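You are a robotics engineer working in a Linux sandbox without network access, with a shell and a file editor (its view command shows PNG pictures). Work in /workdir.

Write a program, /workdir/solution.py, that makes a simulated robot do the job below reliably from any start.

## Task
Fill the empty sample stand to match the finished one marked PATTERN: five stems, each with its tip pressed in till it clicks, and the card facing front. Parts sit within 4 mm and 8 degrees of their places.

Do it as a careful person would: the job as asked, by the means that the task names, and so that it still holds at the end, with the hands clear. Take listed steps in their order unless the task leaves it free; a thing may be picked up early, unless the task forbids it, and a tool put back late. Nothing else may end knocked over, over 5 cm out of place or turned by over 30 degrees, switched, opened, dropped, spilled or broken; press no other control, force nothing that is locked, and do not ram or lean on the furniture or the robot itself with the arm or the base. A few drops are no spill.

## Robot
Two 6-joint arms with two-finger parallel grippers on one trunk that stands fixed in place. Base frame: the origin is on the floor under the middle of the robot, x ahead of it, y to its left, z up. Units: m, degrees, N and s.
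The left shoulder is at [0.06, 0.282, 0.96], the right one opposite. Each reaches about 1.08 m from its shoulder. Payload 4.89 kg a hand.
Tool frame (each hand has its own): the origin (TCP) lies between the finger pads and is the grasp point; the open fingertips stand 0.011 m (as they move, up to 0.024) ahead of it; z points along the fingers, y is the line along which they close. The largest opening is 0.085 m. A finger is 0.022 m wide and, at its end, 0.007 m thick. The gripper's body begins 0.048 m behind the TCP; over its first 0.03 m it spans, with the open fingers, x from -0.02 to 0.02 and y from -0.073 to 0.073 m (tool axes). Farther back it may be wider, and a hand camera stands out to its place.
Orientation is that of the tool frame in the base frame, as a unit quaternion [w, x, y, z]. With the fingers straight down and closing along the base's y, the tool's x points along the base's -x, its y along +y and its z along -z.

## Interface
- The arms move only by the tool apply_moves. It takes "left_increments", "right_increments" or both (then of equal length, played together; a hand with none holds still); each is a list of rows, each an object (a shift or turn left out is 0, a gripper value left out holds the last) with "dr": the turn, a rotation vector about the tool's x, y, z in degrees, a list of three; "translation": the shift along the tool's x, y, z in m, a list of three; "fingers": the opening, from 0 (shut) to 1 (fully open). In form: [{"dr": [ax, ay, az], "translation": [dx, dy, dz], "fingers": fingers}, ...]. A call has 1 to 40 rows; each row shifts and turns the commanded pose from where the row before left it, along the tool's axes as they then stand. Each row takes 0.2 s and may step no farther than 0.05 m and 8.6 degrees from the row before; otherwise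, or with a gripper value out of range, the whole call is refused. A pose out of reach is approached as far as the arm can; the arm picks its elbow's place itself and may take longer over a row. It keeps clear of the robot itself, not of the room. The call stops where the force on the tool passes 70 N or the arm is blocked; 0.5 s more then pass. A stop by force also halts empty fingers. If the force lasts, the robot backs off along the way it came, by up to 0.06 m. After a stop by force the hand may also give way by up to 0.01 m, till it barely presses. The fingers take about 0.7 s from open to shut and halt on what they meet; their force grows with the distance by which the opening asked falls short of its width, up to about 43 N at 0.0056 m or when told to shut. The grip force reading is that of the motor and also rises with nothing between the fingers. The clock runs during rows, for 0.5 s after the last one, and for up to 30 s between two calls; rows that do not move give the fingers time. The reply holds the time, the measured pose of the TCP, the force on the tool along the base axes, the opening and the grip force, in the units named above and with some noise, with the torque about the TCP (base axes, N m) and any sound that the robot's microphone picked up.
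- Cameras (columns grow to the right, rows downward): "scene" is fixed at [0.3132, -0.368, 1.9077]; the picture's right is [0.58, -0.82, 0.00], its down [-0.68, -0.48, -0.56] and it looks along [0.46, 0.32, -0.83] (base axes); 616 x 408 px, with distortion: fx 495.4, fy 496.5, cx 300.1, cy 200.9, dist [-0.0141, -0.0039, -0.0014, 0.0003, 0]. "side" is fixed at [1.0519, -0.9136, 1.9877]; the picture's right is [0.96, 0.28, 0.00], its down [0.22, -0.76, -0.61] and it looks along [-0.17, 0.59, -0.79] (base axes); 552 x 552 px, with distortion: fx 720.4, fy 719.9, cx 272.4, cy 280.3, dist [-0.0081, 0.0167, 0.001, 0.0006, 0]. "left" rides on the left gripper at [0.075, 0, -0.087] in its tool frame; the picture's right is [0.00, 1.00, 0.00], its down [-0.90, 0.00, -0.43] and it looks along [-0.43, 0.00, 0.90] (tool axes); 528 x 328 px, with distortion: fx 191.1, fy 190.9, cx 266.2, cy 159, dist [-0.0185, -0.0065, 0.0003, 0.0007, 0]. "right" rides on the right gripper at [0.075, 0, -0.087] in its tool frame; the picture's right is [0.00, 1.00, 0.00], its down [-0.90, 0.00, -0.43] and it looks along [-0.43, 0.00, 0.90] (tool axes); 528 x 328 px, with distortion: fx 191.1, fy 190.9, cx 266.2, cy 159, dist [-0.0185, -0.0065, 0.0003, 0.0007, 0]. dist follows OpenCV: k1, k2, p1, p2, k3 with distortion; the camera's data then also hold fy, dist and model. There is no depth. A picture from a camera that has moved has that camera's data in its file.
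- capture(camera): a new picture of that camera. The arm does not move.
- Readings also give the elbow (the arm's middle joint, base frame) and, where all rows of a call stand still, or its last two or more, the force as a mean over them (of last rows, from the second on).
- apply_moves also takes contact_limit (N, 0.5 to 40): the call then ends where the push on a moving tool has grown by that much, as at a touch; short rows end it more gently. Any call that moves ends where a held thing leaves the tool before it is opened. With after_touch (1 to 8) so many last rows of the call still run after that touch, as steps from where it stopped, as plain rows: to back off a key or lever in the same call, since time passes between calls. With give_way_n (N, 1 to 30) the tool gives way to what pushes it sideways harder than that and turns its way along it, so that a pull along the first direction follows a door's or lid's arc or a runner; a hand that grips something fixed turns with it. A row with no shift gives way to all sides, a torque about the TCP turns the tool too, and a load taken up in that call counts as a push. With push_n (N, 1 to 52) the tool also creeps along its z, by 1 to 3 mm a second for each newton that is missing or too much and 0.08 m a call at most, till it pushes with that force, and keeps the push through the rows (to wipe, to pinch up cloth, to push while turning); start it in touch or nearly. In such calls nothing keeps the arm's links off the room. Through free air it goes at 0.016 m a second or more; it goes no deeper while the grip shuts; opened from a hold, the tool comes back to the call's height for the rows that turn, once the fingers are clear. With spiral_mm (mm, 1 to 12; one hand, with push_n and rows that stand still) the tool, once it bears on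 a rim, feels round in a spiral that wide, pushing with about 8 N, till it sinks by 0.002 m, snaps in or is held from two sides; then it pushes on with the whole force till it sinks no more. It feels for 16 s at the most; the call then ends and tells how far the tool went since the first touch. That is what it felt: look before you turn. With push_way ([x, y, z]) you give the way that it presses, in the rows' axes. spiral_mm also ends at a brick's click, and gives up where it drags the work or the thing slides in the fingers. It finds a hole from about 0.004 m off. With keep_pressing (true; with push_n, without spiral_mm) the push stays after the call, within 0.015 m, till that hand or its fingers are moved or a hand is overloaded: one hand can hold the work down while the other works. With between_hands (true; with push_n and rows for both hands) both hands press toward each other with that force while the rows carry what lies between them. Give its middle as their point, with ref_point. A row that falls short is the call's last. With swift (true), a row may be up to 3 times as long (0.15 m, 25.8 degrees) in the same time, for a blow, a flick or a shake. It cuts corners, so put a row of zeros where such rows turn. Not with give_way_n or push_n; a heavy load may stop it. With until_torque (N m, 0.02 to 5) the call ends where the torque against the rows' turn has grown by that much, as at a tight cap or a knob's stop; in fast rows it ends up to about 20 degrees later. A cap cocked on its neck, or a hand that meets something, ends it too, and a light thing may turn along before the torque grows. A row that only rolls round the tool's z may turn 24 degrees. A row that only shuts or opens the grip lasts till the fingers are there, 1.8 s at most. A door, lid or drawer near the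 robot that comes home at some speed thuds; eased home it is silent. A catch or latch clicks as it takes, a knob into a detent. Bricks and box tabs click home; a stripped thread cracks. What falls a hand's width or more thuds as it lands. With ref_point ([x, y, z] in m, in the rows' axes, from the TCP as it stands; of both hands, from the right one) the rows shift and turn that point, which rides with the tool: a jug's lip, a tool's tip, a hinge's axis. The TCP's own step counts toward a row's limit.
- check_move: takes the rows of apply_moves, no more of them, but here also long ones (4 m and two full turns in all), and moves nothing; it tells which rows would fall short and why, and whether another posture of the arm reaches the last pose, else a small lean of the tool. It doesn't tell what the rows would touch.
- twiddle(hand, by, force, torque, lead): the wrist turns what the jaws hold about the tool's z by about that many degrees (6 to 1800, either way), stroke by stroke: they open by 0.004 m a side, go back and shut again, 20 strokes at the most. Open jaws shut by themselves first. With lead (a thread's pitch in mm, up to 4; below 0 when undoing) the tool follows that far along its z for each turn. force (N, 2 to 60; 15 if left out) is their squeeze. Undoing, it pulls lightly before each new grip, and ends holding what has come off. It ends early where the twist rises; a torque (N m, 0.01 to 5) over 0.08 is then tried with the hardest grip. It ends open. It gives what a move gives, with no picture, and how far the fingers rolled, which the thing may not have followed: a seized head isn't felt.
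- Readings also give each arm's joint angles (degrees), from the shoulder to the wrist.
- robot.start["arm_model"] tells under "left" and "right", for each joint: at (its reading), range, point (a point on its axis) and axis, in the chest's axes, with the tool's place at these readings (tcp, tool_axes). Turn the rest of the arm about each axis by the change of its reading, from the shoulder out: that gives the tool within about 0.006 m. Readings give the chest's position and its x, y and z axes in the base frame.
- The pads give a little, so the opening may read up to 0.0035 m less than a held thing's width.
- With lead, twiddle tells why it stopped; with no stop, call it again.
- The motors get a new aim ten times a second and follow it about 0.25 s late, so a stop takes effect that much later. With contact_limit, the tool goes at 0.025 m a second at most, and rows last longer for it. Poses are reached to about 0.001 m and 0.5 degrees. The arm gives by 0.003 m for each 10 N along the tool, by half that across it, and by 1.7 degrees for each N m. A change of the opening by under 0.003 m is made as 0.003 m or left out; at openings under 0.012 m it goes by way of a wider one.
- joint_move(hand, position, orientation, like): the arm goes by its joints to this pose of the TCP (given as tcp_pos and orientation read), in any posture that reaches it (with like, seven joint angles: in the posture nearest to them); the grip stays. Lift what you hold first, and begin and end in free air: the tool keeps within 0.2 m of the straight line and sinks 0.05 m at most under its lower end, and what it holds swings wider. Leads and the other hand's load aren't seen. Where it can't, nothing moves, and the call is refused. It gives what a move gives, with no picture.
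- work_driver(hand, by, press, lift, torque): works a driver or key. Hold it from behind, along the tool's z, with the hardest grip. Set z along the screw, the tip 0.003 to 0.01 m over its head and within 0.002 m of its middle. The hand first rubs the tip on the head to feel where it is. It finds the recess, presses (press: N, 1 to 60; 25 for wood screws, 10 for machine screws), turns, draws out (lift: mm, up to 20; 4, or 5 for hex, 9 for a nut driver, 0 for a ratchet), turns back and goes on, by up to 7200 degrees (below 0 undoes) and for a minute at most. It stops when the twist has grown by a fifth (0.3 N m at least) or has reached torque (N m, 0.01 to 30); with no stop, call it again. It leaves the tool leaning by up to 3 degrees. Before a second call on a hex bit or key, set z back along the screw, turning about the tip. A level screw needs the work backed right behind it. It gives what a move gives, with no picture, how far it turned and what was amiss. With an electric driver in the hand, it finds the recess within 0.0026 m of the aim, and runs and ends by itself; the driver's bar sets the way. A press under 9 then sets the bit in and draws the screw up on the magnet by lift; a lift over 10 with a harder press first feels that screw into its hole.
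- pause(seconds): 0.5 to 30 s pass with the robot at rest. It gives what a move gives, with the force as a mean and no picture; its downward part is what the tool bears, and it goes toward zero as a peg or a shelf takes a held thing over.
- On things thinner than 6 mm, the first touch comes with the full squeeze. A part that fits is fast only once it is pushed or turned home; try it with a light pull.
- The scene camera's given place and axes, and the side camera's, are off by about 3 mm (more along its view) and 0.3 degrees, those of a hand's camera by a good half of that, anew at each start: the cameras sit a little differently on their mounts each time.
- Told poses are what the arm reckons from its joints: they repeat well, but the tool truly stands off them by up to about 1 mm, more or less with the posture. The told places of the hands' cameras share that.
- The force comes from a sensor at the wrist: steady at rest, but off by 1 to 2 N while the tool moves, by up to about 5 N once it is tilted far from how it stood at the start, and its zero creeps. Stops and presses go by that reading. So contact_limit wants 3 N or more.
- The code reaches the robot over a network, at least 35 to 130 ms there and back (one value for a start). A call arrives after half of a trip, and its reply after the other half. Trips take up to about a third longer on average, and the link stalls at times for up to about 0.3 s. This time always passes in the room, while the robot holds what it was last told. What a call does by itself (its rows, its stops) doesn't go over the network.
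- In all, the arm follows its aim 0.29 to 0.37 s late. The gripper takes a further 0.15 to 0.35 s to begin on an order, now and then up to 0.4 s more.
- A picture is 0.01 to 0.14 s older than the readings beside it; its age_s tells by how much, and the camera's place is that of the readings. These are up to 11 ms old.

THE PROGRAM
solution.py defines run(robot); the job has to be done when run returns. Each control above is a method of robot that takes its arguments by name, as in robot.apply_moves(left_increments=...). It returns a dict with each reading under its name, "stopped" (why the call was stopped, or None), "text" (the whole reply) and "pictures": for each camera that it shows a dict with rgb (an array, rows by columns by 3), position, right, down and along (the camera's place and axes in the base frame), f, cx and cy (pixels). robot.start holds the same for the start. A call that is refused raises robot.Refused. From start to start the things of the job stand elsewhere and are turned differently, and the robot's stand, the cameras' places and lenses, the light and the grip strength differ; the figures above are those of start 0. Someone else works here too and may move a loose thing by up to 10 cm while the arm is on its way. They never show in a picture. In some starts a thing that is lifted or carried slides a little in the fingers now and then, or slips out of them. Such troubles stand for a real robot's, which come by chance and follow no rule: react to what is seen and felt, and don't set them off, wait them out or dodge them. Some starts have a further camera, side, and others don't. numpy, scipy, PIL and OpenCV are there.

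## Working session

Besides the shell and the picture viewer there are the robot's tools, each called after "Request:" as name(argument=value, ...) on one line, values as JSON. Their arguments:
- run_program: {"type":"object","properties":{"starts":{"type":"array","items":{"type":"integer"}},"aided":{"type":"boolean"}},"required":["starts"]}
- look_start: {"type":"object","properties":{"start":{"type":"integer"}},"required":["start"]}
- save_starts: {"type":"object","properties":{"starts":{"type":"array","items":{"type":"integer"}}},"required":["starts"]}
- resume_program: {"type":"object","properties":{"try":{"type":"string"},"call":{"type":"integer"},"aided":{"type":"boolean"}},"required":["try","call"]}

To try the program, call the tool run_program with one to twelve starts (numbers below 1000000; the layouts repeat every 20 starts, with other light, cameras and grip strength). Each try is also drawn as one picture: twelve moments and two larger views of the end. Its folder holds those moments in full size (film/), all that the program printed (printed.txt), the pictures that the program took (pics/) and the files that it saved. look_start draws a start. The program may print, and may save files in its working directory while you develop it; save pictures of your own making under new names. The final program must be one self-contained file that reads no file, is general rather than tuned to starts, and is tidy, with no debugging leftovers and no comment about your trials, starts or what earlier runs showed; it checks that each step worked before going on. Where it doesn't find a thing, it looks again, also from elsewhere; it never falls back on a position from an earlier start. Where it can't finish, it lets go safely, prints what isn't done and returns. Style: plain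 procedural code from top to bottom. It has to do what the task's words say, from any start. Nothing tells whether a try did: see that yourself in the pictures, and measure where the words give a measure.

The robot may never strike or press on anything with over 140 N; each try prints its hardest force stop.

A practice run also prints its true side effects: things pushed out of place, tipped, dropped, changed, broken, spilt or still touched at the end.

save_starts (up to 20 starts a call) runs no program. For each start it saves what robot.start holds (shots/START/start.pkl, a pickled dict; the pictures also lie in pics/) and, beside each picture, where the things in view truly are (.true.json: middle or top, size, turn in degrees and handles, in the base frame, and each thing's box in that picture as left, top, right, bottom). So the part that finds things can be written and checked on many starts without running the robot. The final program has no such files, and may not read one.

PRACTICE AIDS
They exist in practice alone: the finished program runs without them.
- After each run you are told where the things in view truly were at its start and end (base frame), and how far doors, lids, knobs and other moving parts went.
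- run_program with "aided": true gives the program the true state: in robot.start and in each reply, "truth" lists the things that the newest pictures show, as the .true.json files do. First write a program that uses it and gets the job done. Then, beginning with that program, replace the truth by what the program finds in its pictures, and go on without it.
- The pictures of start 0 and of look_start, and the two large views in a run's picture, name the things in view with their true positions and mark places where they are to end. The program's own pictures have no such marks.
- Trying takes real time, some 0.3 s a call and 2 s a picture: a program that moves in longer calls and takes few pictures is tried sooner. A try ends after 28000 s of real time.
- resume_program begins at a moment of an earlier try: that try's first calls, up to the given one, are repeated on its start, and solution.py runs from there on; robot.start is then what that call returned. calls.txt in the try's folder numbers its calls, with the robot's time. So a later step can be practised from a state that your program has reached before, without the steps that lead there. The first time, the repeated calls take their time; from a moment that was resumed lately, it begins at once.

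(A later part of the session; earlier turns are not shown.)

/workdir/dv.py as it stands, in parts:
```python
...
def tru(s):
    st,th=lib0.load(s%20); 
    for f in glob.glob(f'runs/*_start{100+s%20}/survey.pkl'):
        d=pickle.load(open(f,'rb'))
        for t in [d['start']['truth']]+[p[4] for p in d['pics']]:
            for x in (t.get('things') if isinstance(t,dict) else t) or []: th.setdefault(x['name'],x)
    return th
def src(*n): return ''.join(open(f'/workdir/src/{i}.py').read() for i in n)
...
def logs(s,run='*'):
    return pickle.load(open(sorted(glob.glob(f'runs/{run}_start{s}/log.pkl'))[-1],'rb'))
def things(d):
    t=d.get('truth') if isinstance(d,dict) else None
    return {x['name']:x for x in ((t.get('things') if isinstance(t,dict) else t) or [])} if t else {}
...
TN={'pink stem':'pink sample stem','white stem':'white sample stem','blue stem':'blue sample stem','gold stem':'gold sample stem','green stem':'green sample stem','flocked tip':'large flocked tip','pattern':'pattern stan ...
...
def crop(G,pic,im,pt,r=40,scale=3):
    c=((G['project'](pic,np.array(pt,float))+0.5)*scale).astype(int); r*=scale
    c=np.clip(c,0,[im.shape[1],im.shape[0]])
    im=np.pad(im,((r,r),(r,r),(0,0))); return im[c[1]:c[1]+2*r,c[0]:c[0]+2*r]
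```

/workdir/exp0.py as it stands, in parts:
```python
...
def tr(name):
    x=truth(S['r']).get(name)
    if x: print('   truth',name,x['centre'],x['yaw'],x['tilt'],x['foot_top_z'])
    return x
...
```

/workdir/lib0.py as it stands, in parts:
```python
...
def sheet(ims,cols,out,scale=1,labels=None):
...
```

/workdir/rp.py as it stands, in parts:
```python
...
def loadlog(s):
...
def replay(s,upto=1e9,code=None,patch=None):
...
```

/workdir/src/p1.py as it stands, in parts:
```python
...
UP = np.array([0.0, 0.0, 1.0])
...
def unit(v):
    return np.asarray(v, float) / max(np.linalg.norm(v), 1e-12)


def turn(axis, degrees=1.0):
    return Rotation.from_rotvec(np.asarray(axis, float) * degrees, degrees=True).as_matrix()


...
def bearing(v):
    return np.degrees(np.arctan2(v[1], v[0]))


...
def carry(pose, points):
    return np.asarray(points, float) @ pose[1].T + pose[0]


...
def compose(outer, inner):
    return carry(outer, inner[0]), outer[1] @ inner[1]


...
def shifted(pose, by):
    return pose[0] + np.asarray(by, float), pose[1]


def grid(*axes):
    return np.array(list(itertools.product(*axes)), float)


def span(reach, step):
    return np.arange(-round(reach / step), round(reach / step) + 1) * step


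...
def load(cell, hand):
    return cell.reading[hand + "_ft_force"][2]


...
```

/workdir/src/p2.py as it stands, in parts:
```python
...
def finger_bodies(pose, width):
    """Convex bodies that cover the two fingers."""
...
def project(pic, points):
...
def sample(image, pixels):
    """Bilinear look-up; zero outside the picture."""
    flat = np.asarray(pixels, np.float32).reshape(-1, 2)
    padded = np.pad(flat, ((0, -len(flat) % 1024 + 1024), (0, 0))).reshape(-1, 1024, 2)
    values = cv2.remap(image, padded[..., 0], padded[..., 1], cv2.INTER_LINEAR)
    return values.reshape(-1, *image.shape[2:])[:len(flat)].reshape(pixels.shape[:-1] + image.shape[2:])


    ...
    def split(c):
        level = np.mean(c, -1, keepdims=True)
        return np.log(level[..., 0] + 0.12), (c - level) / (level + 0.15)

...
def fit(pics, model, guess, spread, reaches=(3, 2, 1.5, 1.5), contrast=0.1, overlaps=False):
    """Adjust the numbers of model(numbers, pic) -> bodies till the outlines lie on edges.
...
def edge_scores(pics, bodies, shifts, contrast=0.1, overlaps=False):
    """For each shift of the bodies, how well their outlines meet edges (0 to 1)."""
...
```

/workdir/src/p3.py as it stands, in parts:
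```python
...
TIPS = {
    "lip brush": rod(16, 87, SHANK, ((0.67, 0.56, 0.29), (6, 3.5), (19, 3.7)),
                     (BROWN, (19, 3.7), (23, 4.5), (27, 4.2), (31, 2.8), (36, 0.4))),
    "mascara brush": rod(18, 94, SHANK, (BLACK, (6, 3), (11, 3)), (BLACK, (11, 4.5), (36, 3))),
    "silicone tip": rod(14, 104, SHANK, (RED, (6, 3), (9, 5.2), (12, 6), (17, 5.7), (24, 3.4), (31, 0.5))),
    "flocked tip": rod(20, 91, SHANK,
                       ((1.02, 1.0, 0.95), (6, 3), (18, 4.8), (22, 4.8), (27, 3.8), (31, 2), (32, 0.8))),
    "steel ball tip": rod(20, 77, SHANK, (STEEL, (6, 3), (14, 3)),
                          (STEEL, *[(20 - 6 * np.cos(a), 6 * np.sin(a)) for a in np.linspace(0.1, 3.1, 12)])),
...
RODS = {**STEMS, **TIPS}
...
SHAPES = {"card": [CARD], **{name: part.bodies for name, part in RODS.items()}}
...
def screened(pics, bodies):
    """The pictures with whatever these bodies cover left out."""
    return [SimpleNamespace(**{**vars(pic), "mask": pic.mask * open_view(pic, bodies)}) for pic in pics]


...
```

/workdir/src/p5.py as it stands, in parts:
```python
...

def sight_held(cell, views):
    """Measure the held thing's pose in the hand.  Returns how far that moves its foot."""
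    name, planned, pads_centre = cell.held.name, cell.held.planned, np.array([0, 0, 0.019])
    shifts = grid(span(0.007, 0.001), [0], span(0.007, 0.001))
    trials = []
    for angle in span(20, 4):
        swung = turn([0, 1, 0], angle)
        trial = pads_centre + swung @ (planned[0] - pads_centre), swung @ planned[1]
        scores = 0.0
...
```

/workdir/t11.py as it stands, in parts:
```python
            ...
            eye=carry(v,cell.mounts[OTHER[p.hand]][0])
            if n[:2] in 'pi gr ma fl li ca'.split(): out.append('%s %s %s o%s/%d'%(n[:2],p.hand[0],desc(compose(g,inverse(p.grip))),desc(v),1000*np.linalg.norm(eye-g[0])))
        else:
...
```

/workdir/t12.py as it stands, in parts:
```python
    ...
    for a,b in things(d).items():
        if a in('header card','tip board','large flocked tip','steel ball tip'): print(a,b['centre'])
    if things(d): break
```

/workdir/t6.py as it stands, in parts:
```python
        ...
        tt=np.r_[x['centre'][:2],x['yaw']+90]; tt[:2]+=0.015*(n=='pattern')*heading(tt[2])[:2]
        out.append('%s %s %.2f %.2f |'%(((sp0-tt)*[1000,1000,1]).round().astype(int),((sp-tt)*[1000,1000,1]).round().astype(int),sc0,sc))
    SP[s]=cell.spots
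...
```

```bash
cd /workdir && cat > nt.sh <<'E'
# nt.sh start [from] [to]: notes with press lines folded
d=$(ls -d runs/*_start$1 | tail -1)
awk -v a=${2:-0} -v b=${3:-9999} '$1>=a && $1<=b { if ($2=="press") {printf "%s/%s%s ", $3,$4,($5=="True"?"!":""); p=1} else { if(p) print ""; p=0; print substr($0,1,190)} }' $d/notes.txt
E
sh nt.sh 120 150; python3 - <<'E'
import pickle
L=pickle.load(open('runs/020_start120/log.pkl','rb'))
for i,(n,k,d) in enumerate(L):
    if i>275 and isinstance(d,dict) and n=='apply_moves' and 'right_increments' in k: print(i,d['right_tcp_pos'],d['right_ft_force'],d['right_opening'],d.get('heard'))
E
```

```text
154 goal gold stem 0.512 0.857 [-0.054 -0.066 -0.267] [-0.013 0.050 -0.043] [0.842 1.3 1.3]
157 held gold stem 0.711 0 0.804 [-3.9 -0.299 1.4] [0.490 -1.3 -0.000]
160 held gold stem 0.702 0 0.796 [-3.8 -0.373 1.3] [0.405 -2.0 0.000]
161 peck [0 0]
162 lower True 10.6
164 peck [1.3 0]
165 lower True 11.1
167 peck [-1.3 0]
168 lower True 10.5
172 goal gold stem 0.537 0.949 [-0.125 -0.047 -0.290] [-0.063 0.057 -0.094] [0.827 1.6 1.1]
175 held gold stem 0.732 0 0.789 [-3.9 -0.310 1.3] [0.063 -1.2 -0.000]
178 held gold stem 0.731 0 0.791 [-3.8 -0.290 1.4] [0.124 -1.5 -0.000]
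179 peck [0 0]
180 lower True 1.3
184 sight green stem 0.598 [1.7 -0.474 0.000]
187 pick green stem left False 0.259
188 width 0.006
193 goal green stem 0.519 0.810 [0.154 -3.0 0.091] [-0.022 0.013 0.002] [1.2 0.921 1.3]
196 held green stem 0.682 4 0.767 [-3.5 -0.191 1.2] [0.254 1.9 -0.009]
199 held green stem 0.656 4 0.749 [-3.7 -0.226 1.2] [0.095 2.2 -0.003]
200 peck [0 0]
201 lower True 1.4
206 settle silicone tip [[1.1 0.841] [0.740 0.564]]
206 sight silicone tip 0.841 [0.536 0.264 0.000]
209 pick silicone tip right True -0.505
211 width 0.010
213 HEARD thud
213 SETBACK the right hand's move was cut short: stopped in row 18 (right hand): the held thing left the tool; the commanded pose is now the measured one
231 spot pattern [0.916 0.186 1.3] 2.0 0.794
231 spot stand [0.858 -0.108 8.2] 0.592 0.790
231 spot tip board [0.867 -0.380 -0.122] 0.925 0.815
231 spot stem board [0.751 0.156 -4.2] 0 0.862
231 standing [[pink stem 0.503] [white stem 0.538] [blue stem 0.550] [gold stem 0.505] [green stem 0.485] [lip brush 0.092] [mascara brush 0.109] [silicone tip 0.111] [flocked tip 0.510] [st
233 loose mascara brush 0.673 [0.939 -0.146 0.750] None [[lip brush 0.023] [mascara brush 0.315] [silicone tip 0.015]]
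233 settle mascara brush [[0.409 0.625] [0.937 0.405]]
235 loose lip brush 0.652 [0.769 -0.100 0.750] None [[lip brush 0.561] [silicone tip 0.096]]
235 settle lip brush [[1.1 0.760] [0.913 0.458]]
237 loose silicone tip 0.607 [0.722 -0.375 0.750] None [[silicone tip 0.730]]
237 settle silicone tip [[1.0 0.867] [0.922 0.699]]
239 settle mascara brush [[1.0 0.214] [0.838 0.240]]
239 sight mascara brush 0.214 [1.9 -1.2 0.000]
241 settle mascara brush [[1.1 0.276] [0.904 0.416]]
241 sight mascara brush 0.276 [-1.4 -0.562 0.000]
243 settle mascara brush [[1.1 0.247] [0.780 0.293]]
243 sight mascara brush 0.247 [0.550 1.2 0.000]
246 pick mascara brush right True -0.449
248 width 0.008
256 settle mascara brush [[1.1 0.643] [0.988 0.666]]
256 sight mascara brush 0.643 [6.1 -2.8 0.000]
259 pick mascara brush right True -0.692
261 width 0.008
266 goal mascara brush 0.413 0.611 [0.222 1.1 0.904] [0.213 0.128 -0.000] [-1.1 -0.469 -0.697]
269 held mascara brush 0.500 0 0.481 [-0.021 0.129 -0.455] [1.7 -1.4 -0.000]
272 held mascara brush 0.474 0 0.385 [0.082 0.092 -0.498] [0.217 -1.4 -0.000]
273 peck [0 0]
2.7/8.8 3.8/8.7 5.3/8.5 6.4/7.2 7.3/6.9 8.8/6.2 6.5/3.6! 
286 settle silicone tip [[1.1 0.793] [0.959 0.717]]
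286 sight silicone tip 0.793 [-0.599 0.793 0.000]
289 pick silicone tip right True -0.579
291 width 0.011
296 goal silicone tip 0.426 0.628 [-0.249 0.255 0.223] [-0.068 -0.050 -0.000] [-0.465 -0.067 0.124]
299 held silicone tip 0.703 -8 0.855 [-0.547 0.149 1.5] [0.955 -8.6 0.067]
302 held silicone tip 0.634 -8 0.820 [-0.617 0.150 1.6] [0.959 -8.1 0.067]
303 peck [0 0]
2.9/6.6 4.2/6.2 6.2/5.7 6.4/4.7 7.4/4.3 9.3/4.1 10.9/3.3 8.4/0.697! 
317 sight flocked tip 0.284 [3.1 -0.870 0.000]
320 pick flocked tip right False -0.669
321 width 0.010
326 goal flocked tip 0.001 0.190 [0.719 -0.134 0.075] [0.068 -0.065 -0.000] [0.232 0.109 0.257]
326 SETBACK the place for the flocked tip is no longer where it was
326 END real 304.1 cpu 35.0 sim 659.6
276 [0.8192, -0.0424, 0.8442] [-1.6, 0.7, 3.5] 0.0084 None
277 [0.819, -0.0427, 0.844] [-1.8, 0.8, 5.0] 0.0084 None
278 [0.8194, -0.042, 0.8427] [-1.8, 0.2, 6.1] 0.0084 None
279 [0.8197, -0.0424, 0.8423] [-1.8, 0.3, 7.0] 0.0084 None
280 [0.8197, -0.0424, 0.8416] [-1.9, 0.0, 8.5] 0.0084 None
281 [0.8194, -0.0422, 0.839] [-1.3, -0.7, 6.2] 0.0084 snap
282 [0.8194, -0.0424, 0.8394] [-1.0, -0.6, 1.3] 0.0084 None
283 [0.8188, -0.0418, 0.8392] [-1.7, 0.0, -0.7] 0.0224 None
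285 [0.7179, -0.3882, 0.8123] [-2.1, 0.6, -0.7] 0.0503 None
287 [0.7173, -0.3876, 0.8125] [-1.8, 0.0, -1.7] 0.0224 None
288 [0.7172, -0.3874, 0.7807] [-2.2, 0.4, -2.3] 0.0224 None
289 [0.7173, -0.3873, 0.7719] [-2.9, 0.5, -1.8] 0.022 None
290 [0.717, -0.3873, 0.7728] [-2.5, 0.0, -2.6] 0.022 None
291 [0.7171, -0.3873, 0.7728] [-2.4, 0.1, -2.2] 0.0108 None
292 [0.7174, -0.3876, 0.7982] [-2.7, -0.1, -3.0] 0.0108 None
293 [0.8259, -0.0835, 0.8817] [-2.2, 0.7, -0.9] 0.0108 None
297 [0.8244, -0.0832, 0.8527] [-2.7, 0.2, -0.6] 0.0116 None
300 [0.827, -0.0796, 0.846] [-1.6, 0.3, -0.6] 0.0116 None
303 [0.8269, -0.0799, 0.842] [-1.9, 0.3, -0.9] 0.0116 None
304 [0.827, -0.0798, 0.8386] [-1.9, 0.1, 0.5] 0.0116 None
305 [0.8269, -0.0798, 0.8385] [-1.3, 0.1, 2.0] 0.0116 None
306 [0.8269, -0.0799, 0.8381] [-1.7, -0.4, 3.3] 0.0116 None
307 [0.827, -0.08, 0.8375] [-2.0, 0.0, 5.3] 0.0116 None
308 [0.8275, -0.0801, 0.8365] [-2.1, 0.9, 5.5] 0.0116 None
309 [0.8277, -0.0801, 0.8361] [-1.7, 0.4, 6.5] 0.0116 None
310 [0.8277, -0.0801, 0.8359] [-1.9, 0.6, 8.4] 0.0116 None
311 [0.8276, -0.0795, 0.8351] [-1.7, 0.3, 10.0] 0.0116 None
312 [0.8279, -0.0796, 0.8325] [-1.7, 0.0, 7.5] 0.0116 snap
313 [0.8278, -0.0796, 0.833] [-1.8, 0.6, 1.1] 0.0116 None
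314 [0.8276, -0.0797, 0.8326] [-2.0, 0.2, -0.3] 0.0224 None
316 [0.8177, -0.4641, 0.8299] [-2.2, -0.7, -0.1] 0.0503 None
318 [0.8207, -0.4635, 0.8303] [-2.1, -0.6, -0.1] 0.0243 None
319 [0.8213, -0.4641, 0.7987] [-1.8, -1.0, 0.2] 0.0243 None
320 [0.8212, -0.4638, 0.7906] [-1.9, -1.0, 0.0] 0.0243 None
321 [0.8213, -0.4635, 0.7906] [-1.4, 0.6, 0.4] 0.0097 None
322 [0.8211, -0.4638, 0.8156] [-2.2, -1.6, -3.9] 0.0097 None
323 [0.8349, -0.1207, 0.8913] [-2.0, -1.3, -2.6] 0.0104 None
```

View /workdir/runs/020_start120/film.png

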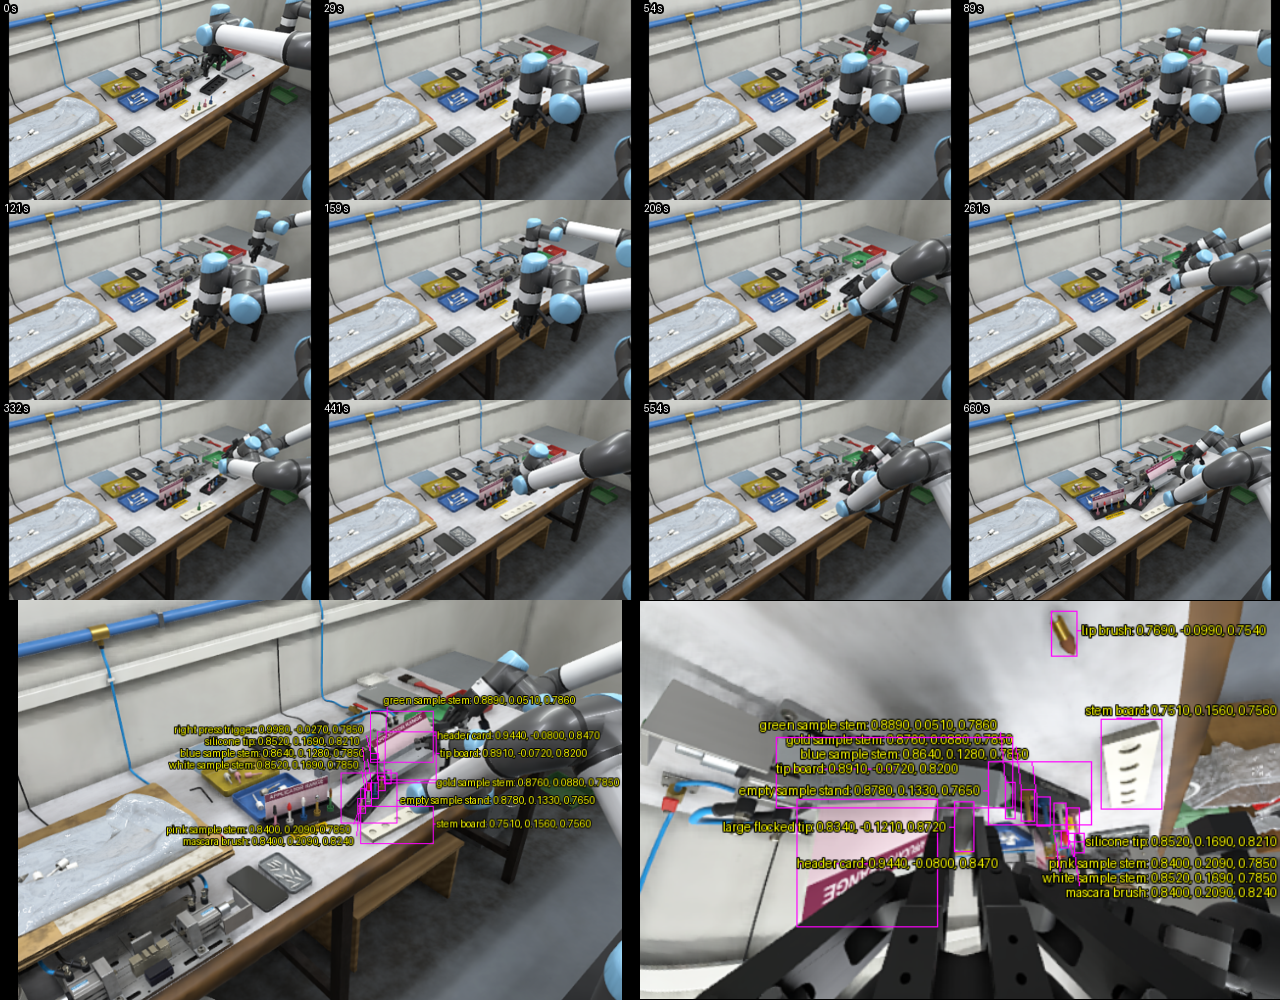

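```bash
cd /workdir && python3 - <<'E'
from rp import *
L=pickle.load(open('runs/020_start120/log.pkl','rb'))
last=None
for i,(n,k,d) in enumerate(L):
    t=things(d)
    if 'large flocked tip' in t:
        x=t['large flocked tip']; r=(x['centre'],x['yaw'],x['tilt'],x['foot_top_z'])
        if r!=last: print(i,r, [(n,t[n]['centre'],t[n]['tilt']) for n in ('tip board',) if n in t])
        last=r
for s in range(20):
    T=tru(100+s)
    print(s,[(n[:8],T[n]['tilt'],T[n]['yaw']-T['tip board']['yaw']) for n in ('large flocked tip','steel ball tip','silicone tip') if n in T and T[n]['tilt']<45 and 'tip board' in T and (T[n]['tilt']>1 or abs(T[n]['yaw']-T['tip board']['yaw'])>2)],end='; ')
# load change at standing picks
import glob
for f in sorted(glob.glob('runs/020*/notes.txt')):
    L=pickle.load(open(f.replace('notes.txt','log.pkl'),'rb')); o=[]
    for l in open(f):
        w=l.split()
        if len(w)>2 and w[1]=='pick' and w[2] in('flocked','steel') :
            i=int(w[0]); h=[x for x in w if x in('left','right')][0]; F=lambda j:np.array(L[j][2][h+'_ft_force'])
            o.append('%s %s %s'%(w[2][:2],F(i+1)-F(i),F(i+2)-F(i)))
    print(f[9:17],*o)
E
sh nt.sh 132 130; sh nt.sh 127 29 35;  sh nt.sh 127 150 | grep -v -E "held|goal|spot"
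```

```text
0 ([0.828, -0.464, 0.775], 118.0, 5, [0.758, 0.792]) [('tip board', [0.866, -0.38, 0.765], 0)]
1 ([0.828, -0.464, 0.775], 117.0, 5, [0.758, 0.792]) [('tip board', [0.866, -0.38, 0.765], 0)]
2 ([0.828, -0.464, 0.775], 116.0, 6, [0.758, 0.792]) []
3 ([0.828, -0.464, 0.775], 118.0, 5, [0.758, 0.792]) []
321 ([0.828, -0.463, 0.775], 112.0, 2, [0.758, 0.791]) [('tip board', [0.866, -0.38, 0.765], 0)]
322 ([0.828, -0.464, 0.799], 111.0, 2, [0.783, 0.816]) [('tip board', [0.864, -0.381, 0.779], 7)]
323 ([0.836, -0.118, 0.875], 100.0, 33, [0.857, 0.893]) [('tip board', [0.89, -0.066, 0.824], 29)]
324 ([0.834, -0.121, 0.872], 94.0, 28, [0.854, 0.889]) [('tip board', [0.891, -0.072, 0.82], 28)]
0 [('large fl', 4, 207.0)]; 1 []; 2 []; 3 []; 4 []; 5 []; 6 []; 7 []; 8 []; 9 []; 10 []; 11 []; 12 []; 13 []; 14 []; 15 []; 16 []; 17 []; 18 []; 19 []; start120 fl [0.5 1.6 0.4] [-0.3 -0.6 -3.9]
start125 fl [ 0.5 -0.1 -0.3] [ 1.1  0.1 -1.2] st [ 0.  -0.1  0.3] [-0.3 -0.2 -0.2]
start127 fl [-0.3  0.6  0. ] [-0.3  0.7 -0.9] st [ 0.3 -0.2  0.5] [-0.3  0.  -0.9]
start131 fl [ 0.1 -0.1  0. ] [ 0.  -0.1 -1. ] st [-0.1  0.1 -0.3] [ 0.1  0.1 -0.8]
start132
start134 fl [-0.1  0.   0. ] [ 0.2  0.7 -0.5] st [-0.4  0.  -0.3] [-0.5 -0.1 -1.3]
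start135 fl [-0.2  0.4  0. ] [ 0.   0.5 -0.8]
start136 fl [-0.2 -0.1  0. ] [-0.7  0.8 -0.1] st [ 0.   0.6 -0.1] [ 0.2 -0.2 -0.7]
146 spot pattern [0.822 0.175 -0.108] 1.9 0.622
146 spot stand [0.768 -0.098 -8.2] 0.604 0.645
146 spot tip board [0.761 -0.347 6.5] 0.886 0.705
146 spot stem board [0.656 0.214 -23.2] 0.856 0.931
146 standing [[pink stem 0.455] [white stem 0.520] [blue stem 0.565] [gold stem 0.481] [green stem 0.164] [lip brush 0.091] [mascara brush 0.140] [silicone tip 0.641] [flocked tip 0.513] [st
149 loose mascara brush 0.723 [0.696 0.070 0.750] None [[green stem 0.051] [lip brush 0.057] [mascara brush 0.597]]
149 settle mascara brush [[0.887 0.668] [1.1 0.696]]
152 loose lip brush 0.668 [0.670 -0.102 0.750] None [[green stem 0.016] [lip brush 0.323]]
152 settle lip brush [[0.997 0.619] [0.826 0.367]]
155 loose green stem 0.287 [0.660 0.210 0.762] stem board [[green stem 0.217]]
157 loose green stem 0.242 [0.603 0.221 0.750] None [[green stem 0.327]]
159 sight green stem 0.259 [-0.012 -1.2 0.000]
162 pick green stem left False 0.559
163 width 0.000
164 SETBACK the fingers missed the green stem
164 END real 170.1 cpu 24.5 sim 353.7
29 spot pattern [0.703 0.369 9.1] 2.0 0.582
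29 spot stand [0.662 0.104 0.404] 0.746 0.754
29 spot tip board [0.667 -0.180 -0.090] 0.834 0.573
29 spot stem board [0.564 0.342 0.164] 1.2 0.798
29 standing [[pink stem 0.522] [white stem 0.627] [blue stem 0.496] [gold stem 0.485] [green stem 0.516] [lip brush 0.033] [mascara brush 0.067] [silicone tip 0.030] [flocked tip 0.426] [ste
29 pattern [[pink stem 0 0.438] [white stem 1 0.469] [blue stem 2 0.465] [gold stem 3 0.437] [green stem 4 0.403] [lip brush 4 0.384] [mascara brush 0 0.400] [silicone tip 1 0.726] [flocked 
31 loose mascara brush 0.648 [0.611 -0.060 0.750] None [[lip brush 0.041] [mascara brush 0.529] [silicone tip 0.059]]
31 settle mascara brush [[1.1 0.574] [0.931 0.499]]
33 loose lip brush 0.612 [0.574 -0.291 0.750] None [[lip brush 0.622] [silicone tip 0.129]]
33 settle lip brush [[1.1 0.694] [0.931 0.475]]
35 loose silicone tip 0.415 [0.708 -0.374 0.750] None [[silicone tip 0.294]]
157 peck [0 0]
158 lower True 1.0
162 sight green stem 0.502 [1.5 0.062 0.000]
165 pick green stem left False -0.241
166 width 0.006
178 peck [0 0]
179 lower True 10.1
181 peck [1.3 0]
182 lower True 11.1
184 peck [-1.3 0]
185 lower True 1.2
190 settle mascara brush [[1.0 0.174] [0.856 0.143]]
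190 sight mascara brush 0.174 [0.242 -0.254 0.000]
190 SETBACK the mascara brush is no longer where it was
208 standing [[pink stem 0.543] [white stem 0.549] [blue stem 0.564] [gold stem 0.495] [green stem 0.520] [lip brush 0.071] [mascara brush 0.133] [silicone tip 0.028] [flocked tip 0.426] [st
210 loose mascara brush 0.668 [0.610 -0.054 0.750] None [[lip brush 0.054] [mascara brush 0.502] [silicone tip 0.054]]
210 settle mascara brush [[1.1 0.610] [0.931 0.549]]
212 loose lip brush 0.627 [0.574 -0.290 0.750] None [[lip brush 0.592] [silicone tip 0.117]]
212 settle lip brush [[1.0 0.649] [0.904 0.480]]
214 loose silicone tip 0.451 [0.708 -0.374 0.750] None [[silicone tip 0.283]]
258 settle mascara brush [[1.1 0.203] [0.680 0.246]]
258 sight mascara brush 0.203 [0.420 -0.371 0.000]
261 pick mascara brush right True -0.238
263 width 0.009
272 settle mascara brush [[1.1 0.612] [0.960 0.564]]
272 sight mascara brush 0.612 [3.6 0.996 0.000]
275 pick mascara brush right True -0.492
277 width 0.009
289 peck [0 0]
3.1/4.8 3.7/4.5 5.4/4.2 7.2/3.8 7.1/3.1 8.4/2.3 9.0/2.1 6.2/-0.720! 
303 sight flocked tip 0.221 [2.9 -0.487 0.000]
306 pick flocked tip right False 0.131
307 width 0.010
325 peck [0 0]
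3.3/5.7 5.6/5.6 7.5/5.6 9.6/5.5 
332 peck [1.3 0]
3.2/4.9 3.9/4.6 5.5/4.3 6.3/3.7 7.5/2.8 9.2/2.2 9.8/2.0 7.3/-0.646! 
346 sight steel ball tip 0.419 [1.3 0.148 0.000]
349 pick steel ball tip right False -0.569
350 width 0.012
365 peck [0 0]
3.9/4.9 5.7/4.5 6.4/4.4 6.3/3.5 8.2/2.6 9.5/2.2 7.2/-0.617! 
378 settle lip brush [[1.1 0.615] [0.947 0.417]]
378 sight lip brush 0.615 [2.1 -1.3 0.000]
381 settle lip brush [[1.1 0.631] [0.962 0.422]]
381 sight lip brush 0.631 [-0.298 -0.209 0.000]
384 settle lip brush [[1.1 0.653] [0.940 0.459]]
384 sight lip brush 0.653 [0.358 0.189 0.000]
384 SETBACK the lip brush could not be made out clearly
384 END real 328.9 cpu 43.3 sim 742.0
```

```bash
cd /workdir && cat > tb.py <<'E'
import glob,sys,re
for f in sorted(glob.glob(f'runs/{sys.argv[1]}*/notes.txt')):
    o=[]; s=h=None; pk=[]
    def flush():
        global s,h,pk
        if h: o.append('%s s%s h%s p%d'%(h[0],s,h[1],len(pk)))
        h=None; pk=[]
    for l in open(f):
        w=l.split()
        if len(w)<3: continue
        nums=lambda x:[round(float(v),1) for v in x.split()]
        br=re.findall(r'\[([^\[\]]*)\]',l)
        if w[1]=='sight': flush(); s=nums(br[0])[:2]
        if w[1]=='held': h=(w[2][:2],nums(br[0])+[round(nums(br[1])[1])])
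        if w[1]=='peck': pk.append(1)
    flush(); print(f.split('/')[1][9:],' | '.join(o).replace(', ',' '))
E
python3 tb.py 020; sh nt.sh 135 236 300
```

```text
120 pi s[0.7 -0.9] h[-1.3 0.3 1.2 1] p1 | wh s[3.0 -0.2] h[-4.2 -0.3 1.6 1] p1 | bl s[2.1 -0.9] h[-3.0 -0.2 0.7 2] p1 | go s[2.9 -0.2] h[-3.8 -0.3 1.4 -2] p4 | gr s[1.7 -0.5] h[-3.7 -0.2 1.2 2] p1 | ma s[6.1 -2.8] h[0.1 0.1 -0.5 -1] p1 | si s[-0.6 0.8] h[-0.6 0.1 1.6 -8] p1
125 pi s[2.9 -0.1] h[-2.0 -0.1 0.5 0] p1 | wh s[2.6 0.2] h[-2.3 -0.5 0.6 0] p1 | bl s[4.1 -1.1] h[-3.6 0.3 1.1 0] p3 | go s[1.8 -0.1] h[-0.3 -0.2 0.8 0] p1 | gr s[1.8 -0.4] h[-1.6 -0.2 0.6 0] p4 | ma s[0.5 0.5] h[-2.7 0.1 0.3 1] p1 | si s[0.6 -0.2] h[-1.8 0.3 0.7 -1] p1 | fl s[2.1 0.1] h[-0.3 0.2 0.1 -1] p2 | st s[0.4 0.2] h[0.1 0.6 0.3 0] p1 | li s[1.0 1.5] h[-1.8 -0.1 1.1 0] p1 | ca s[0.0 0.0] h[-2.0 0.8 1.9 1] p9
127 pi s[0.6 0.3] h[-0.4 -0.2 0.4 0] p1 | wh s[2.7 0.6] h[-1.9 -0.0 0.1 0] p1 | bl s[1.2 -0.3] h[-0.4 -0.1 0.5 0] p1 | go s[0.5 0.3] h[0.6 0.1 1.0 0] p1 | gr s[1.5 0.1] h[-0.5 0.1 0.9 -1] p3 | ma s[3.6 1.0] h[-0.5 0.5 1.1 -4] p1 | fl s[2.9 -0.5] h[0.1 0.0 0.3 3] p2 | st s[1.3 0.1] h[-1.1 0.7 1.5 0] p1
131 pi s[3.4 -0.5] h[-2.9 0.3 0.1 1] p1 | wh s[1.0 0.1] h[-0.8 0.2 0.8 0] p1 | bl s[1.4 -0.5] h[-0.5 -0.1 -0.0 1] p1 | go s[1.6 -0.2] h[-1.2 0.2 -0.5 0] p1 | gr s[2.9 -0.5] h[-3.2 0.2 0.1 0] p1 | ma s[0.0 -0.5] h[0.4 -0.7 0.1 1] p1 | si s[2.8 0.2] h[-3.5 0.6 0.3 0] p1 | fl s[2.1 -0.3] h[-1.7 0.1 -0.1 0] p1 | st s[0.3 0.0] h[-0.5 0.4 0.4 -1] p1 | li s[-0.1 0.8] h[-0.7 0.3 1.0 -3] p1 | ca s[-0.0 -0.0] h[-1.0 0.3 -0.9 0] p1
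132 pi s[2.6 0.1] h[-1.1 -0.1 0.9 -1] p1 | wh s[0.3 0.8] h[1.6 -0.1 -0.3 1] p1 | bl s[1.6 -0.3] h[-0.2 -0.3 0.1 0] p1 | go s[2.1 0.5] h[-0.9 -0.2 -0.2 0] p1
134 pi s[0.2 -0.4] h[-0.6 0.0 0.4 1] p1 | wh s[2.8 0.0] h[-3.4 0.4 0.8 0] p1 | bl s[2.4 -0.7] h[-1.9 0.3 0.8 -1] p1 | go s[1.4 -0.3] h[-1.6 0.5 1.8 0] p1 | gr s[1.9 -0.2] h[-3.0 0.4 1.3 1] p1 | ma s[0.9 1.7] h[-2.0 0.2 1.4 1] p1 | si s[-0.6 -0.1] h[-1.5 0.1 0.3 -1] p1 | fl s[3.6 -0.9] h[-1.3 0.1 0.2 0] p2 | st s[0.9 -0.2] h[-1.1 -0.3 0.7 0] p1 | li s[0.0 0.9] h[-1.4 -0.3 -0.1 0] p1 | ca s[0.0 0.0] h[-0.1 -3.6 -0.5 0] p1
135 pi s[0.4 -0.4] h[-0.7 -0.0 -0.1 0] p1 | wh s[2.4 0.3] h[-1.9 -0.1 0.8 -1] p1 | bl s[1.2 -0.6] h[-2.3 -0.1 -0.4 3] p1 | go s[1.0 -0.1] h[-0.9 -0.1 0.3 0] p1 | gr s[1.4 -0.1] h[-1.4 -0.2 1.3 0] p1 | ma s[1.7 1.8] h[-3.2 -0.5 1.6 2] p1 | si s[0.8 -1.5] h[-2.0 -0.2 0.1 0] p1 | fl s[3.2 -0.7] h[2.8 0.1 -1.1 0] p26
136 pi s[1.3 -0.5] h[-0.3 -0.2 0.6 0] p1 | wh s[3.2 -0.0] h[-2.2 -0.3 0.4 0] p3 | bl s[2.2 -0.8] h[-1.6 -0.1 0.3 0] p1 | go s[1.6 -0.4] h[-1.4 -0.3 -0.0 1] p1 | gr s[-2.2 -0.6] h[2.8 -0.3 0.2 -1] p1 | ma s[1.0 0.0] h[-2.5 0.3 0.7 0] p3 | si s[0.8 -0.8] h[-2.0 0.6 1.3 -4] p1 | fl s[2.7 1.4] h[-3.8 -0.3 0.6 8] p3 | st s[0.9 0.4] h[-1.0 -0.3 -0.1 0] p1 | li s[1.3 2.2] h[-0.7 -0.3 0.9 -2] p1 | ca s[0.0 0.0] h[0.3 -1.5 0.1 0] p1
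237 peck [1.3 0]
0.900/3.6 0.500/2.3 0.400/1.5 0.600/0.546 0.700/-1.4 
245 peck [-1.3 0]
0.300/3.7 0.100/2.6 0.600/1.7 0.400/0.746 0.200/-1.2 
255 goal flocked tip 0.387 0.570 [0.244 0.497 0.070] [-0.127 0.066 0.000] [-0.456 0.347 -0.588]
258 held flocked tip 0.302 0 0.400 [-1.1 -0.149 0.557] [1.1 0.175 0.000]
261 held flocked tip 0.295 0 0.401 [-1.7 -0.083 0.577] [0.603 0.080 0.000]
262 peck [0 0]
-0.400/4.1 -0.400/3.1 -0.600/1.3 -0.500/0.345 -0.800/-0.755 
270 peck [0.600 1.2]
0.300/3.8 0.500/2.8 0.300/1.7 0.300/0.245 0.300/-0.955 
278 peck [-0.600 -1.2]
0.200/4.0 0.400/2.2 0.500/1.0 0.400/0.045 0.300/-0.955 
286 peck [-0.600 1.2]
0.200/3.9 0.400/2.9 0.400/1.8 0.300/0.045 -0.200/-0.955 
294 peck [0.600 -1.2]
0.300/4.2 4.6/3.9 6.9/3.8 9.0/3.5 
```

```bash
cd /workdir && cat > grab.py <<'E'
# collect line-up views of a run for offline work
from rp import *
import copy
run=sys.argv[1]
for s in sys.argv[2:]:
    d=f'runs/{run}_start{s}'; data=[]
    def patch(G):
        sh=G['sight_held']
        def f(cell,views):
            r=sh(cell,views); i=len(G['REC'].log)-1
            if len(views)==3: data.append(None)
            data[-1]=dict(s=s,i=i,name=cell.held.name,hand=cell.held.hand,planned=cell.held.planned,grip=cell.held.grip,views=list(views),width=G['opening'](cell,cell.held.hand))
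            return r
        G['sight_held']=f; G['draw']=lambda *a:None
    G=replay(d,patch=patch); L=loadlog(d); N=G['NOTES']
    for x in data:
        T=[things(L[j][2]) for j in (x['i']-1,x['i'])]; n=TN.get(x['name'],x['name'])
        x['truth']=next((t[n] for t in T if n in t),None)
        after=[l for l in N if int(l.split()[0])>x['i']]; end=next((k for k,l in enumerate(after) if l.split()[1] in('goal','sight','settle','SETBACK','END')),len(after))
        pecks=[l for l in after[:end] if l.split()[1]=='peck']; last=after[end-1].split() if end else ['','']
        x['ok']=(last[1]=='press' and last[-1]=='True') or (last[1]=='lower' and float(last[-1])<4); x['peck']=pecks[-1].split(None,2)[2] if pecks else ''
        for v in x['views']:
            for p in [v]+([v.empty] if hasattr(v,'empty') else []): p.image=p.image.astype(np.float16); p.mask=p.mask.astype(np.uint8)
    pickle.dump(data,open(f'v/held_{run}_{s}.pkl','wb'))
E
(python3 grab.py 020 120 125 127 131 > /dev/null &  python3 grab.py 020 132 134 135 136 >/dev/null; wait); cat > hv.py <<'E'
from rp import *
exec(src('p1','p2','p3','p4','p5'))
def note(*a): pass
draw_=globals()['draw']
def loadheld(pat):
    D=[x for f in sorted(glob.glob(f'v/held_{pat}.pkl')) for x in pickle.load(open(f,'rb'))]
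    for x in D:
        for v in x['views']:
            for p in [v]+([v.empty] if hasattr(v,'empty') else []): p.image=p.image.astype(np.float32); p.mask=p.mask.astype(np.float32)
    return D
def tile(x,v,grip,diff=False,r=36):
    img=v.raw['rgb']
    if diff:
        g=np.median((v.image+0.05)/(v.empty.image+0.05),axis=(0,1)); img=np.uint8(np.clip(128+(v.image-g*v.empty.image)*250,0,255))
    im=cv2.resize(img,None,fx=4,fy=4,interpolation=cv2.INTER_CUBIC)
    if not diff:
        im=np.uint8(255*(im/255)**0.75)
        pose=compose(v.holder,grip); im=draw_(globals(),v,[carry(pose,b) for b in SHAPES[x['name']]],im,scale=4)
        big=cv2.resize(v.mask,None,fx=4,fy=4,interpolation=cv2.INTER_NEAREST); cs,_=cv2.findContours(np.uint8(big>0.5),cv2.RETR_LIST,cv2.CHAIN_APPROX_NONE); cv2.drawContours(im,cs,-1,(0,0,255),1)
    return crop(globals(),v,im,carry(v.holder,carry(x['planned'],[0,0,0.013])),r,4)[::-1,::-1]
E
cat > t12.py <<'E'
from hv import *
ims=[];tags=[]
for x in loadheld('020_*'):
    if x['name']=='flocked tip' and (x['s'],x['i']>300) in (('135',False),('136',False),('127',True)) :
        V=x['views']; ims+=[tile(x,V[-2],x['grip']),tile(x,V[2],x['grip']),tile(x,V[2],x['grip'],1),tile(x,V[-1],x['grip']),tile(x,V[-1],x['grip'],1)]; tags+=['%s %d %s'%(x['s'],x['i'],x['ok'])]*5
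        t=x['truth']; p=compose(V[-1].holder,x['grip']); print(x['s'],x['i'],(carry(p,[0,0,0.016])-t['centre'])*1000,t['tilt'])
sheet(ims[:20],5,'v/a.png',1,tags)
E
python3 t12.py
```

```text
127 324 [3.517 1.965 0.12 ] 2
135 228 [ 5.618  2.99  -2.125] 4
135 261 [ 3.254  1.428 -2.424] 3
136 244 [0.907 2.292 1.027] 7
```

View /workdir/v/a.png

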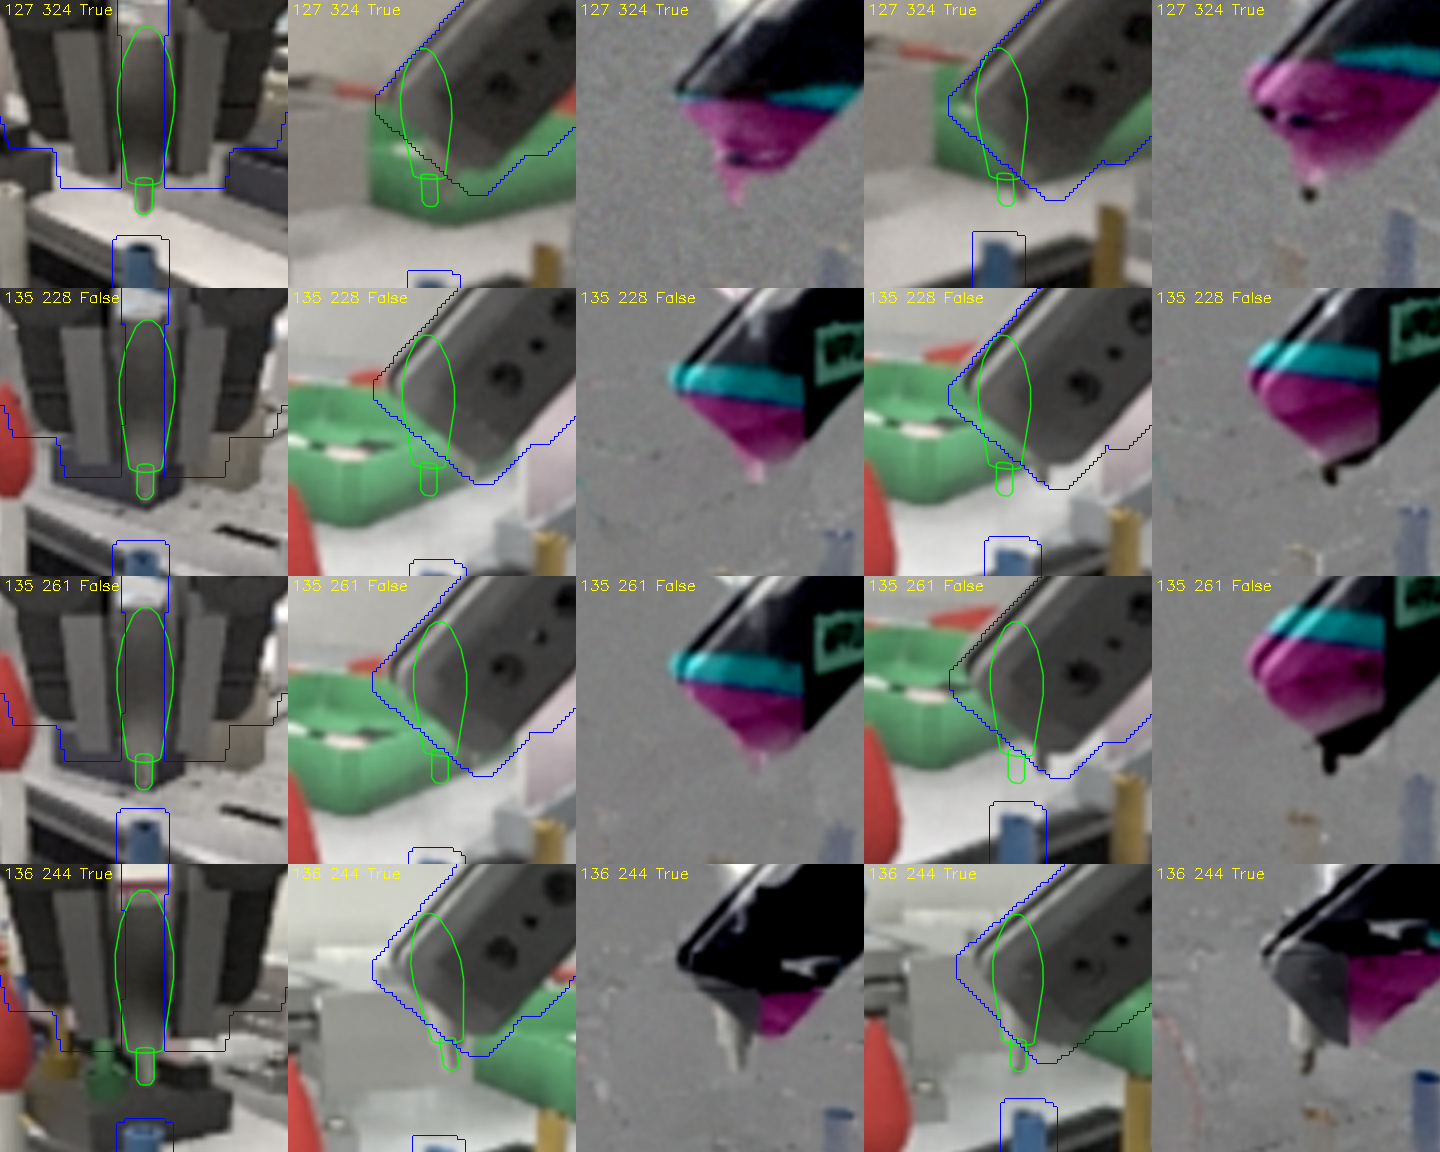

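```bash
cd /workdir && cat > est.py <<'E'
def changes(view, empty):
    """The view with only what has come into it since the empty picture was taken."""
    gain = np.median((view.image + 0.05) / (empty.image + 0.05), axis=(0, 1))
    return SimpleNamespace(**{**vars(view), "image": view.image - gain * empty.image})


def cover_scores(view, name, pose, shifts):
    """For each shift of a stem or tip, the area in square mm of change that it covers, less that of no change."""
    part, axis = RODS[name], pose[1][:, 2]
    sideways = unit(np.cross(axis, pose[0] - view.eye))
    points = pose[0] + part.heights[:, None] * axis + np.multiply.outer(np.outer((-0.6, 0, 0.6), part.radii), sideways)
    pixels = project(view, points + shifts[:, None, None])
    changed = np.tanh(np.linalg.norm(sample(view.image, pixels), axis=-1) ** 2 / 0.1 ** 2)
    return (sample(view.mask, pixels) * (2 * changed - 1) * np.minimum(part.radii, 0.003) * 1000).sum((1, 2))


def sight_held(cell, own, others):
    """Measure the held thing's pose in the hand.  Returns how far that moves its foot."""
    name, planned, pads_centre = cell.held.name, cell.held.planned, np.array([0, 0, 0.019])
    shifts = grid(span(0.009, 0.001), [0], span(0.009, 0.001))
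    trials = []
    for angle in span(20, 4):
        swung = turn([0, 1, 0], angle)
        trial = pads_centre + swung @ (planned[0] - pads_centre), swung @ planned[1]
        scores = -P[0] * np.linalg.norm(shifts, axis=1) - P[1] * abs(angle)
        for views, changed in ((own, False), (others, True)):
            for view in views:
                pose, moves = compose(view.holder, trial), shifts @ view.holder[1].T
                scores += (P[2] if changed else 1) * edge_scores([view], [carry(pose, body) for body in SHAPES[name]], moves) / len(views)
                if changed and name in TIPS:
                    scores += P[3] * np.tanh(cover_scores(view, name, pose, moves) / P[4]) / len(views)
        trials.append((scores.max(), angle, shifted(trial, shifts[scores.argmax()])))
    score, angle, trial = max(trials)

    def model(numbers, view):
        return [carry(compose(view.holder, grip_for(numbers)), body) for body in SHAPES[name]]

    def grip_for(numbers):
        return compose(trial, (numbers[:3], turn(numbers[3:])))

    spread = (0.001, 0.001, 0.001, 2, 2, 1 if name == "card" else 0.01)
    numbers, support = fit(own + others, model, np.zeros(6), spread, (2.5, 2, 1.5, 1.5))
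    return grip_for(numbers), score, support
E
cat > t19.py <<'E'
from hv import *
exec(open('est.py').read())
P=eval(sys.argv[1]); both=int(sys.argv[2]); ims=[];tags=[]
np.set_printoptions(precision=1)
for x in loadheld('020_*'):
    if x['name'] not in TIPS: continue
    V=x['views'][:5]; own=[v for v in V if not hasattr(v,'empty')]; oth=[changes(v,v.empty) for v in V if hasattr(v,'empty')]
    if both: oth=[screened([v],finger_bodies(v.holder,x['width']))[0] for v in oth]
    cell=SimpleNamespace(held=SimpleNamespace(name=x['name'],planned=x['planned']))
    g,sc,sup=sight_held(cell,own,oth)
    t=x['truth']; h=x['views'][-1].holder; p=compose(h,g); po=compose(h,x['grip']); L=RODS[x['name']].length
    ax=turn(UP,bearing(h[1][:,2])); 
    e=(carry(p,[0,0,L/2])-t['centre'])@ax*1000; eo=(carry(po,[0,0,L/2])-t['centre'])@ax*1000
    print(x['s'],x['i'],x['name'][:3],x['ok'],x['peck'].ljust(12),'new-old',(p[0]-po[0])@ax*1000,'err',e,'old',eo,'tilt %d/%d'%(np.degrees(np.arccos(p[1][2,2])),t['tilt']),'%.2f %.2f'%(sc,sup))
    ims.append(tile(x,x['views'][-1],g,0,30)); tags.append('%s %d'%(x['s'],x['i']))
sheet(ims[:32],8,'v/a.png',0.8,tags)
E
python3 t19.py "(12,0.004,0.5,0.6,40)" 1
```

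```text
120 272 mas True [0 0]        new-old [0.5 0.2 0.8] err [ 1.  -0.8  6.5] old [ 1.1 -0.5  5.7] tilt 1/4 1.24 0.52
120 302 sil True [0 0]        new-old [-0.5 -0.  -0. ] err [1.9 0.3 1.9] old [0.4 0.2 2.1] tilt 8/7 0.97 0.81
125 189 mas True [0 0]        new-old [-0.3 -0.  -0. ] err [-0.4 -0.   0.6] old [-0.4 -0.   0.6] tilt 1/1 1.61 0.76
125 220 sil True [0 0]        new-old [-0.1 -0.   0. ] err [ 0.3 -0.4  1.2] old [ 0.4 -0.4  1.2] tilt 1/2 1.25 0.81
125 252 flo True [1.3 0]      new-old [-3.2 -0.3  1.4] err [ 1.4 -0.6  0.5] old [ 2.3 -1.  -0.8] tilt 8/4 0.78 0.51
125 290 ste True [0 0]        new-old [-0.2  0.   0. ] err [ 0.5 -0.4  0.6] old [ 0.6 -0.4  0.6] tilt 0/1 1.12 0.72
125 320 lip True [0 0]        new-old [0. 0. 0.] err [-0.7 -0.4  1. ] old [-0.7 -0.4  1. ] tilt 0/1 1.46 0.80
127 288 mas True [0 0]        new-old [ 0.1 -0.   0. ] err [ 0.8 -1.2  1.2] old [ 0.8 -1.2  1.2] tilt 0/1 1.60 0.76
127 324 flo True [1.3 0]      new-old [-3.  -0.1  0.3] err [ 1.1 -1.1  0.4] old [ 3.9 -1.   0.1] tilt 4/2 0.72 0.50
127 364 ste True [0 0]        new-old [-0.3  0.1 -0. ] err [ 1.1 -0.1  1.1] old [ 0.6 -0.1  1.1] tilt 3/2 0.80 0.58
131 175 mas True [0 0]        new-old [ 0.3 -0.1 -0.1] err [ 2.7 -0.8 -0.5] old [ 2.7 -0.8 -0.4] tilt 0/0 1.52 0.62
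131 210 sil True [0 0]        new-old [-0.4 -0.1 -0.4] err [ 2.9 -1.4  0. ] old [ 0.3 -1.5  0.9] tilt 14/0 0.80 0.76/workdir/t19.py:14: RuntimeWarning: invalid value encountered in arccos
  print(x['s'],x['i'],x['name'][:3],x['ok'],x['peck'].ljust(12),'new-old',(p[0]-po[0])@ax*1000,'err',e,'old',eo,'tilt %d/%d'%(np.degrees(np.arccos(p[1][2,2])),t['tilt']),'%.2f %.2f'%(sc,sup))
Traceback (most recent call last):
  File "/workdir/t19.py", line 14, in <module>
    print(x['s'],x['i'],x['name'][:3],x['ok'],x['peck'].ljust(12),'new-old',(p[0]-po[0])@ax*1000,'err',e,'old',eo,'tilt %d/%d'%(np.degrees(np.arccos(p[1][2,2])),t['tilt']),'%.2f %.2f'%(sc,sup))
                                                                                                                  ~~~~~~~~~~~~^~~~~~~~~~~~~~~~~~~~~~~~~~~~~~~~~~~~~~~~~~~~~
ValueError: cannot convert float NaN to integer
```

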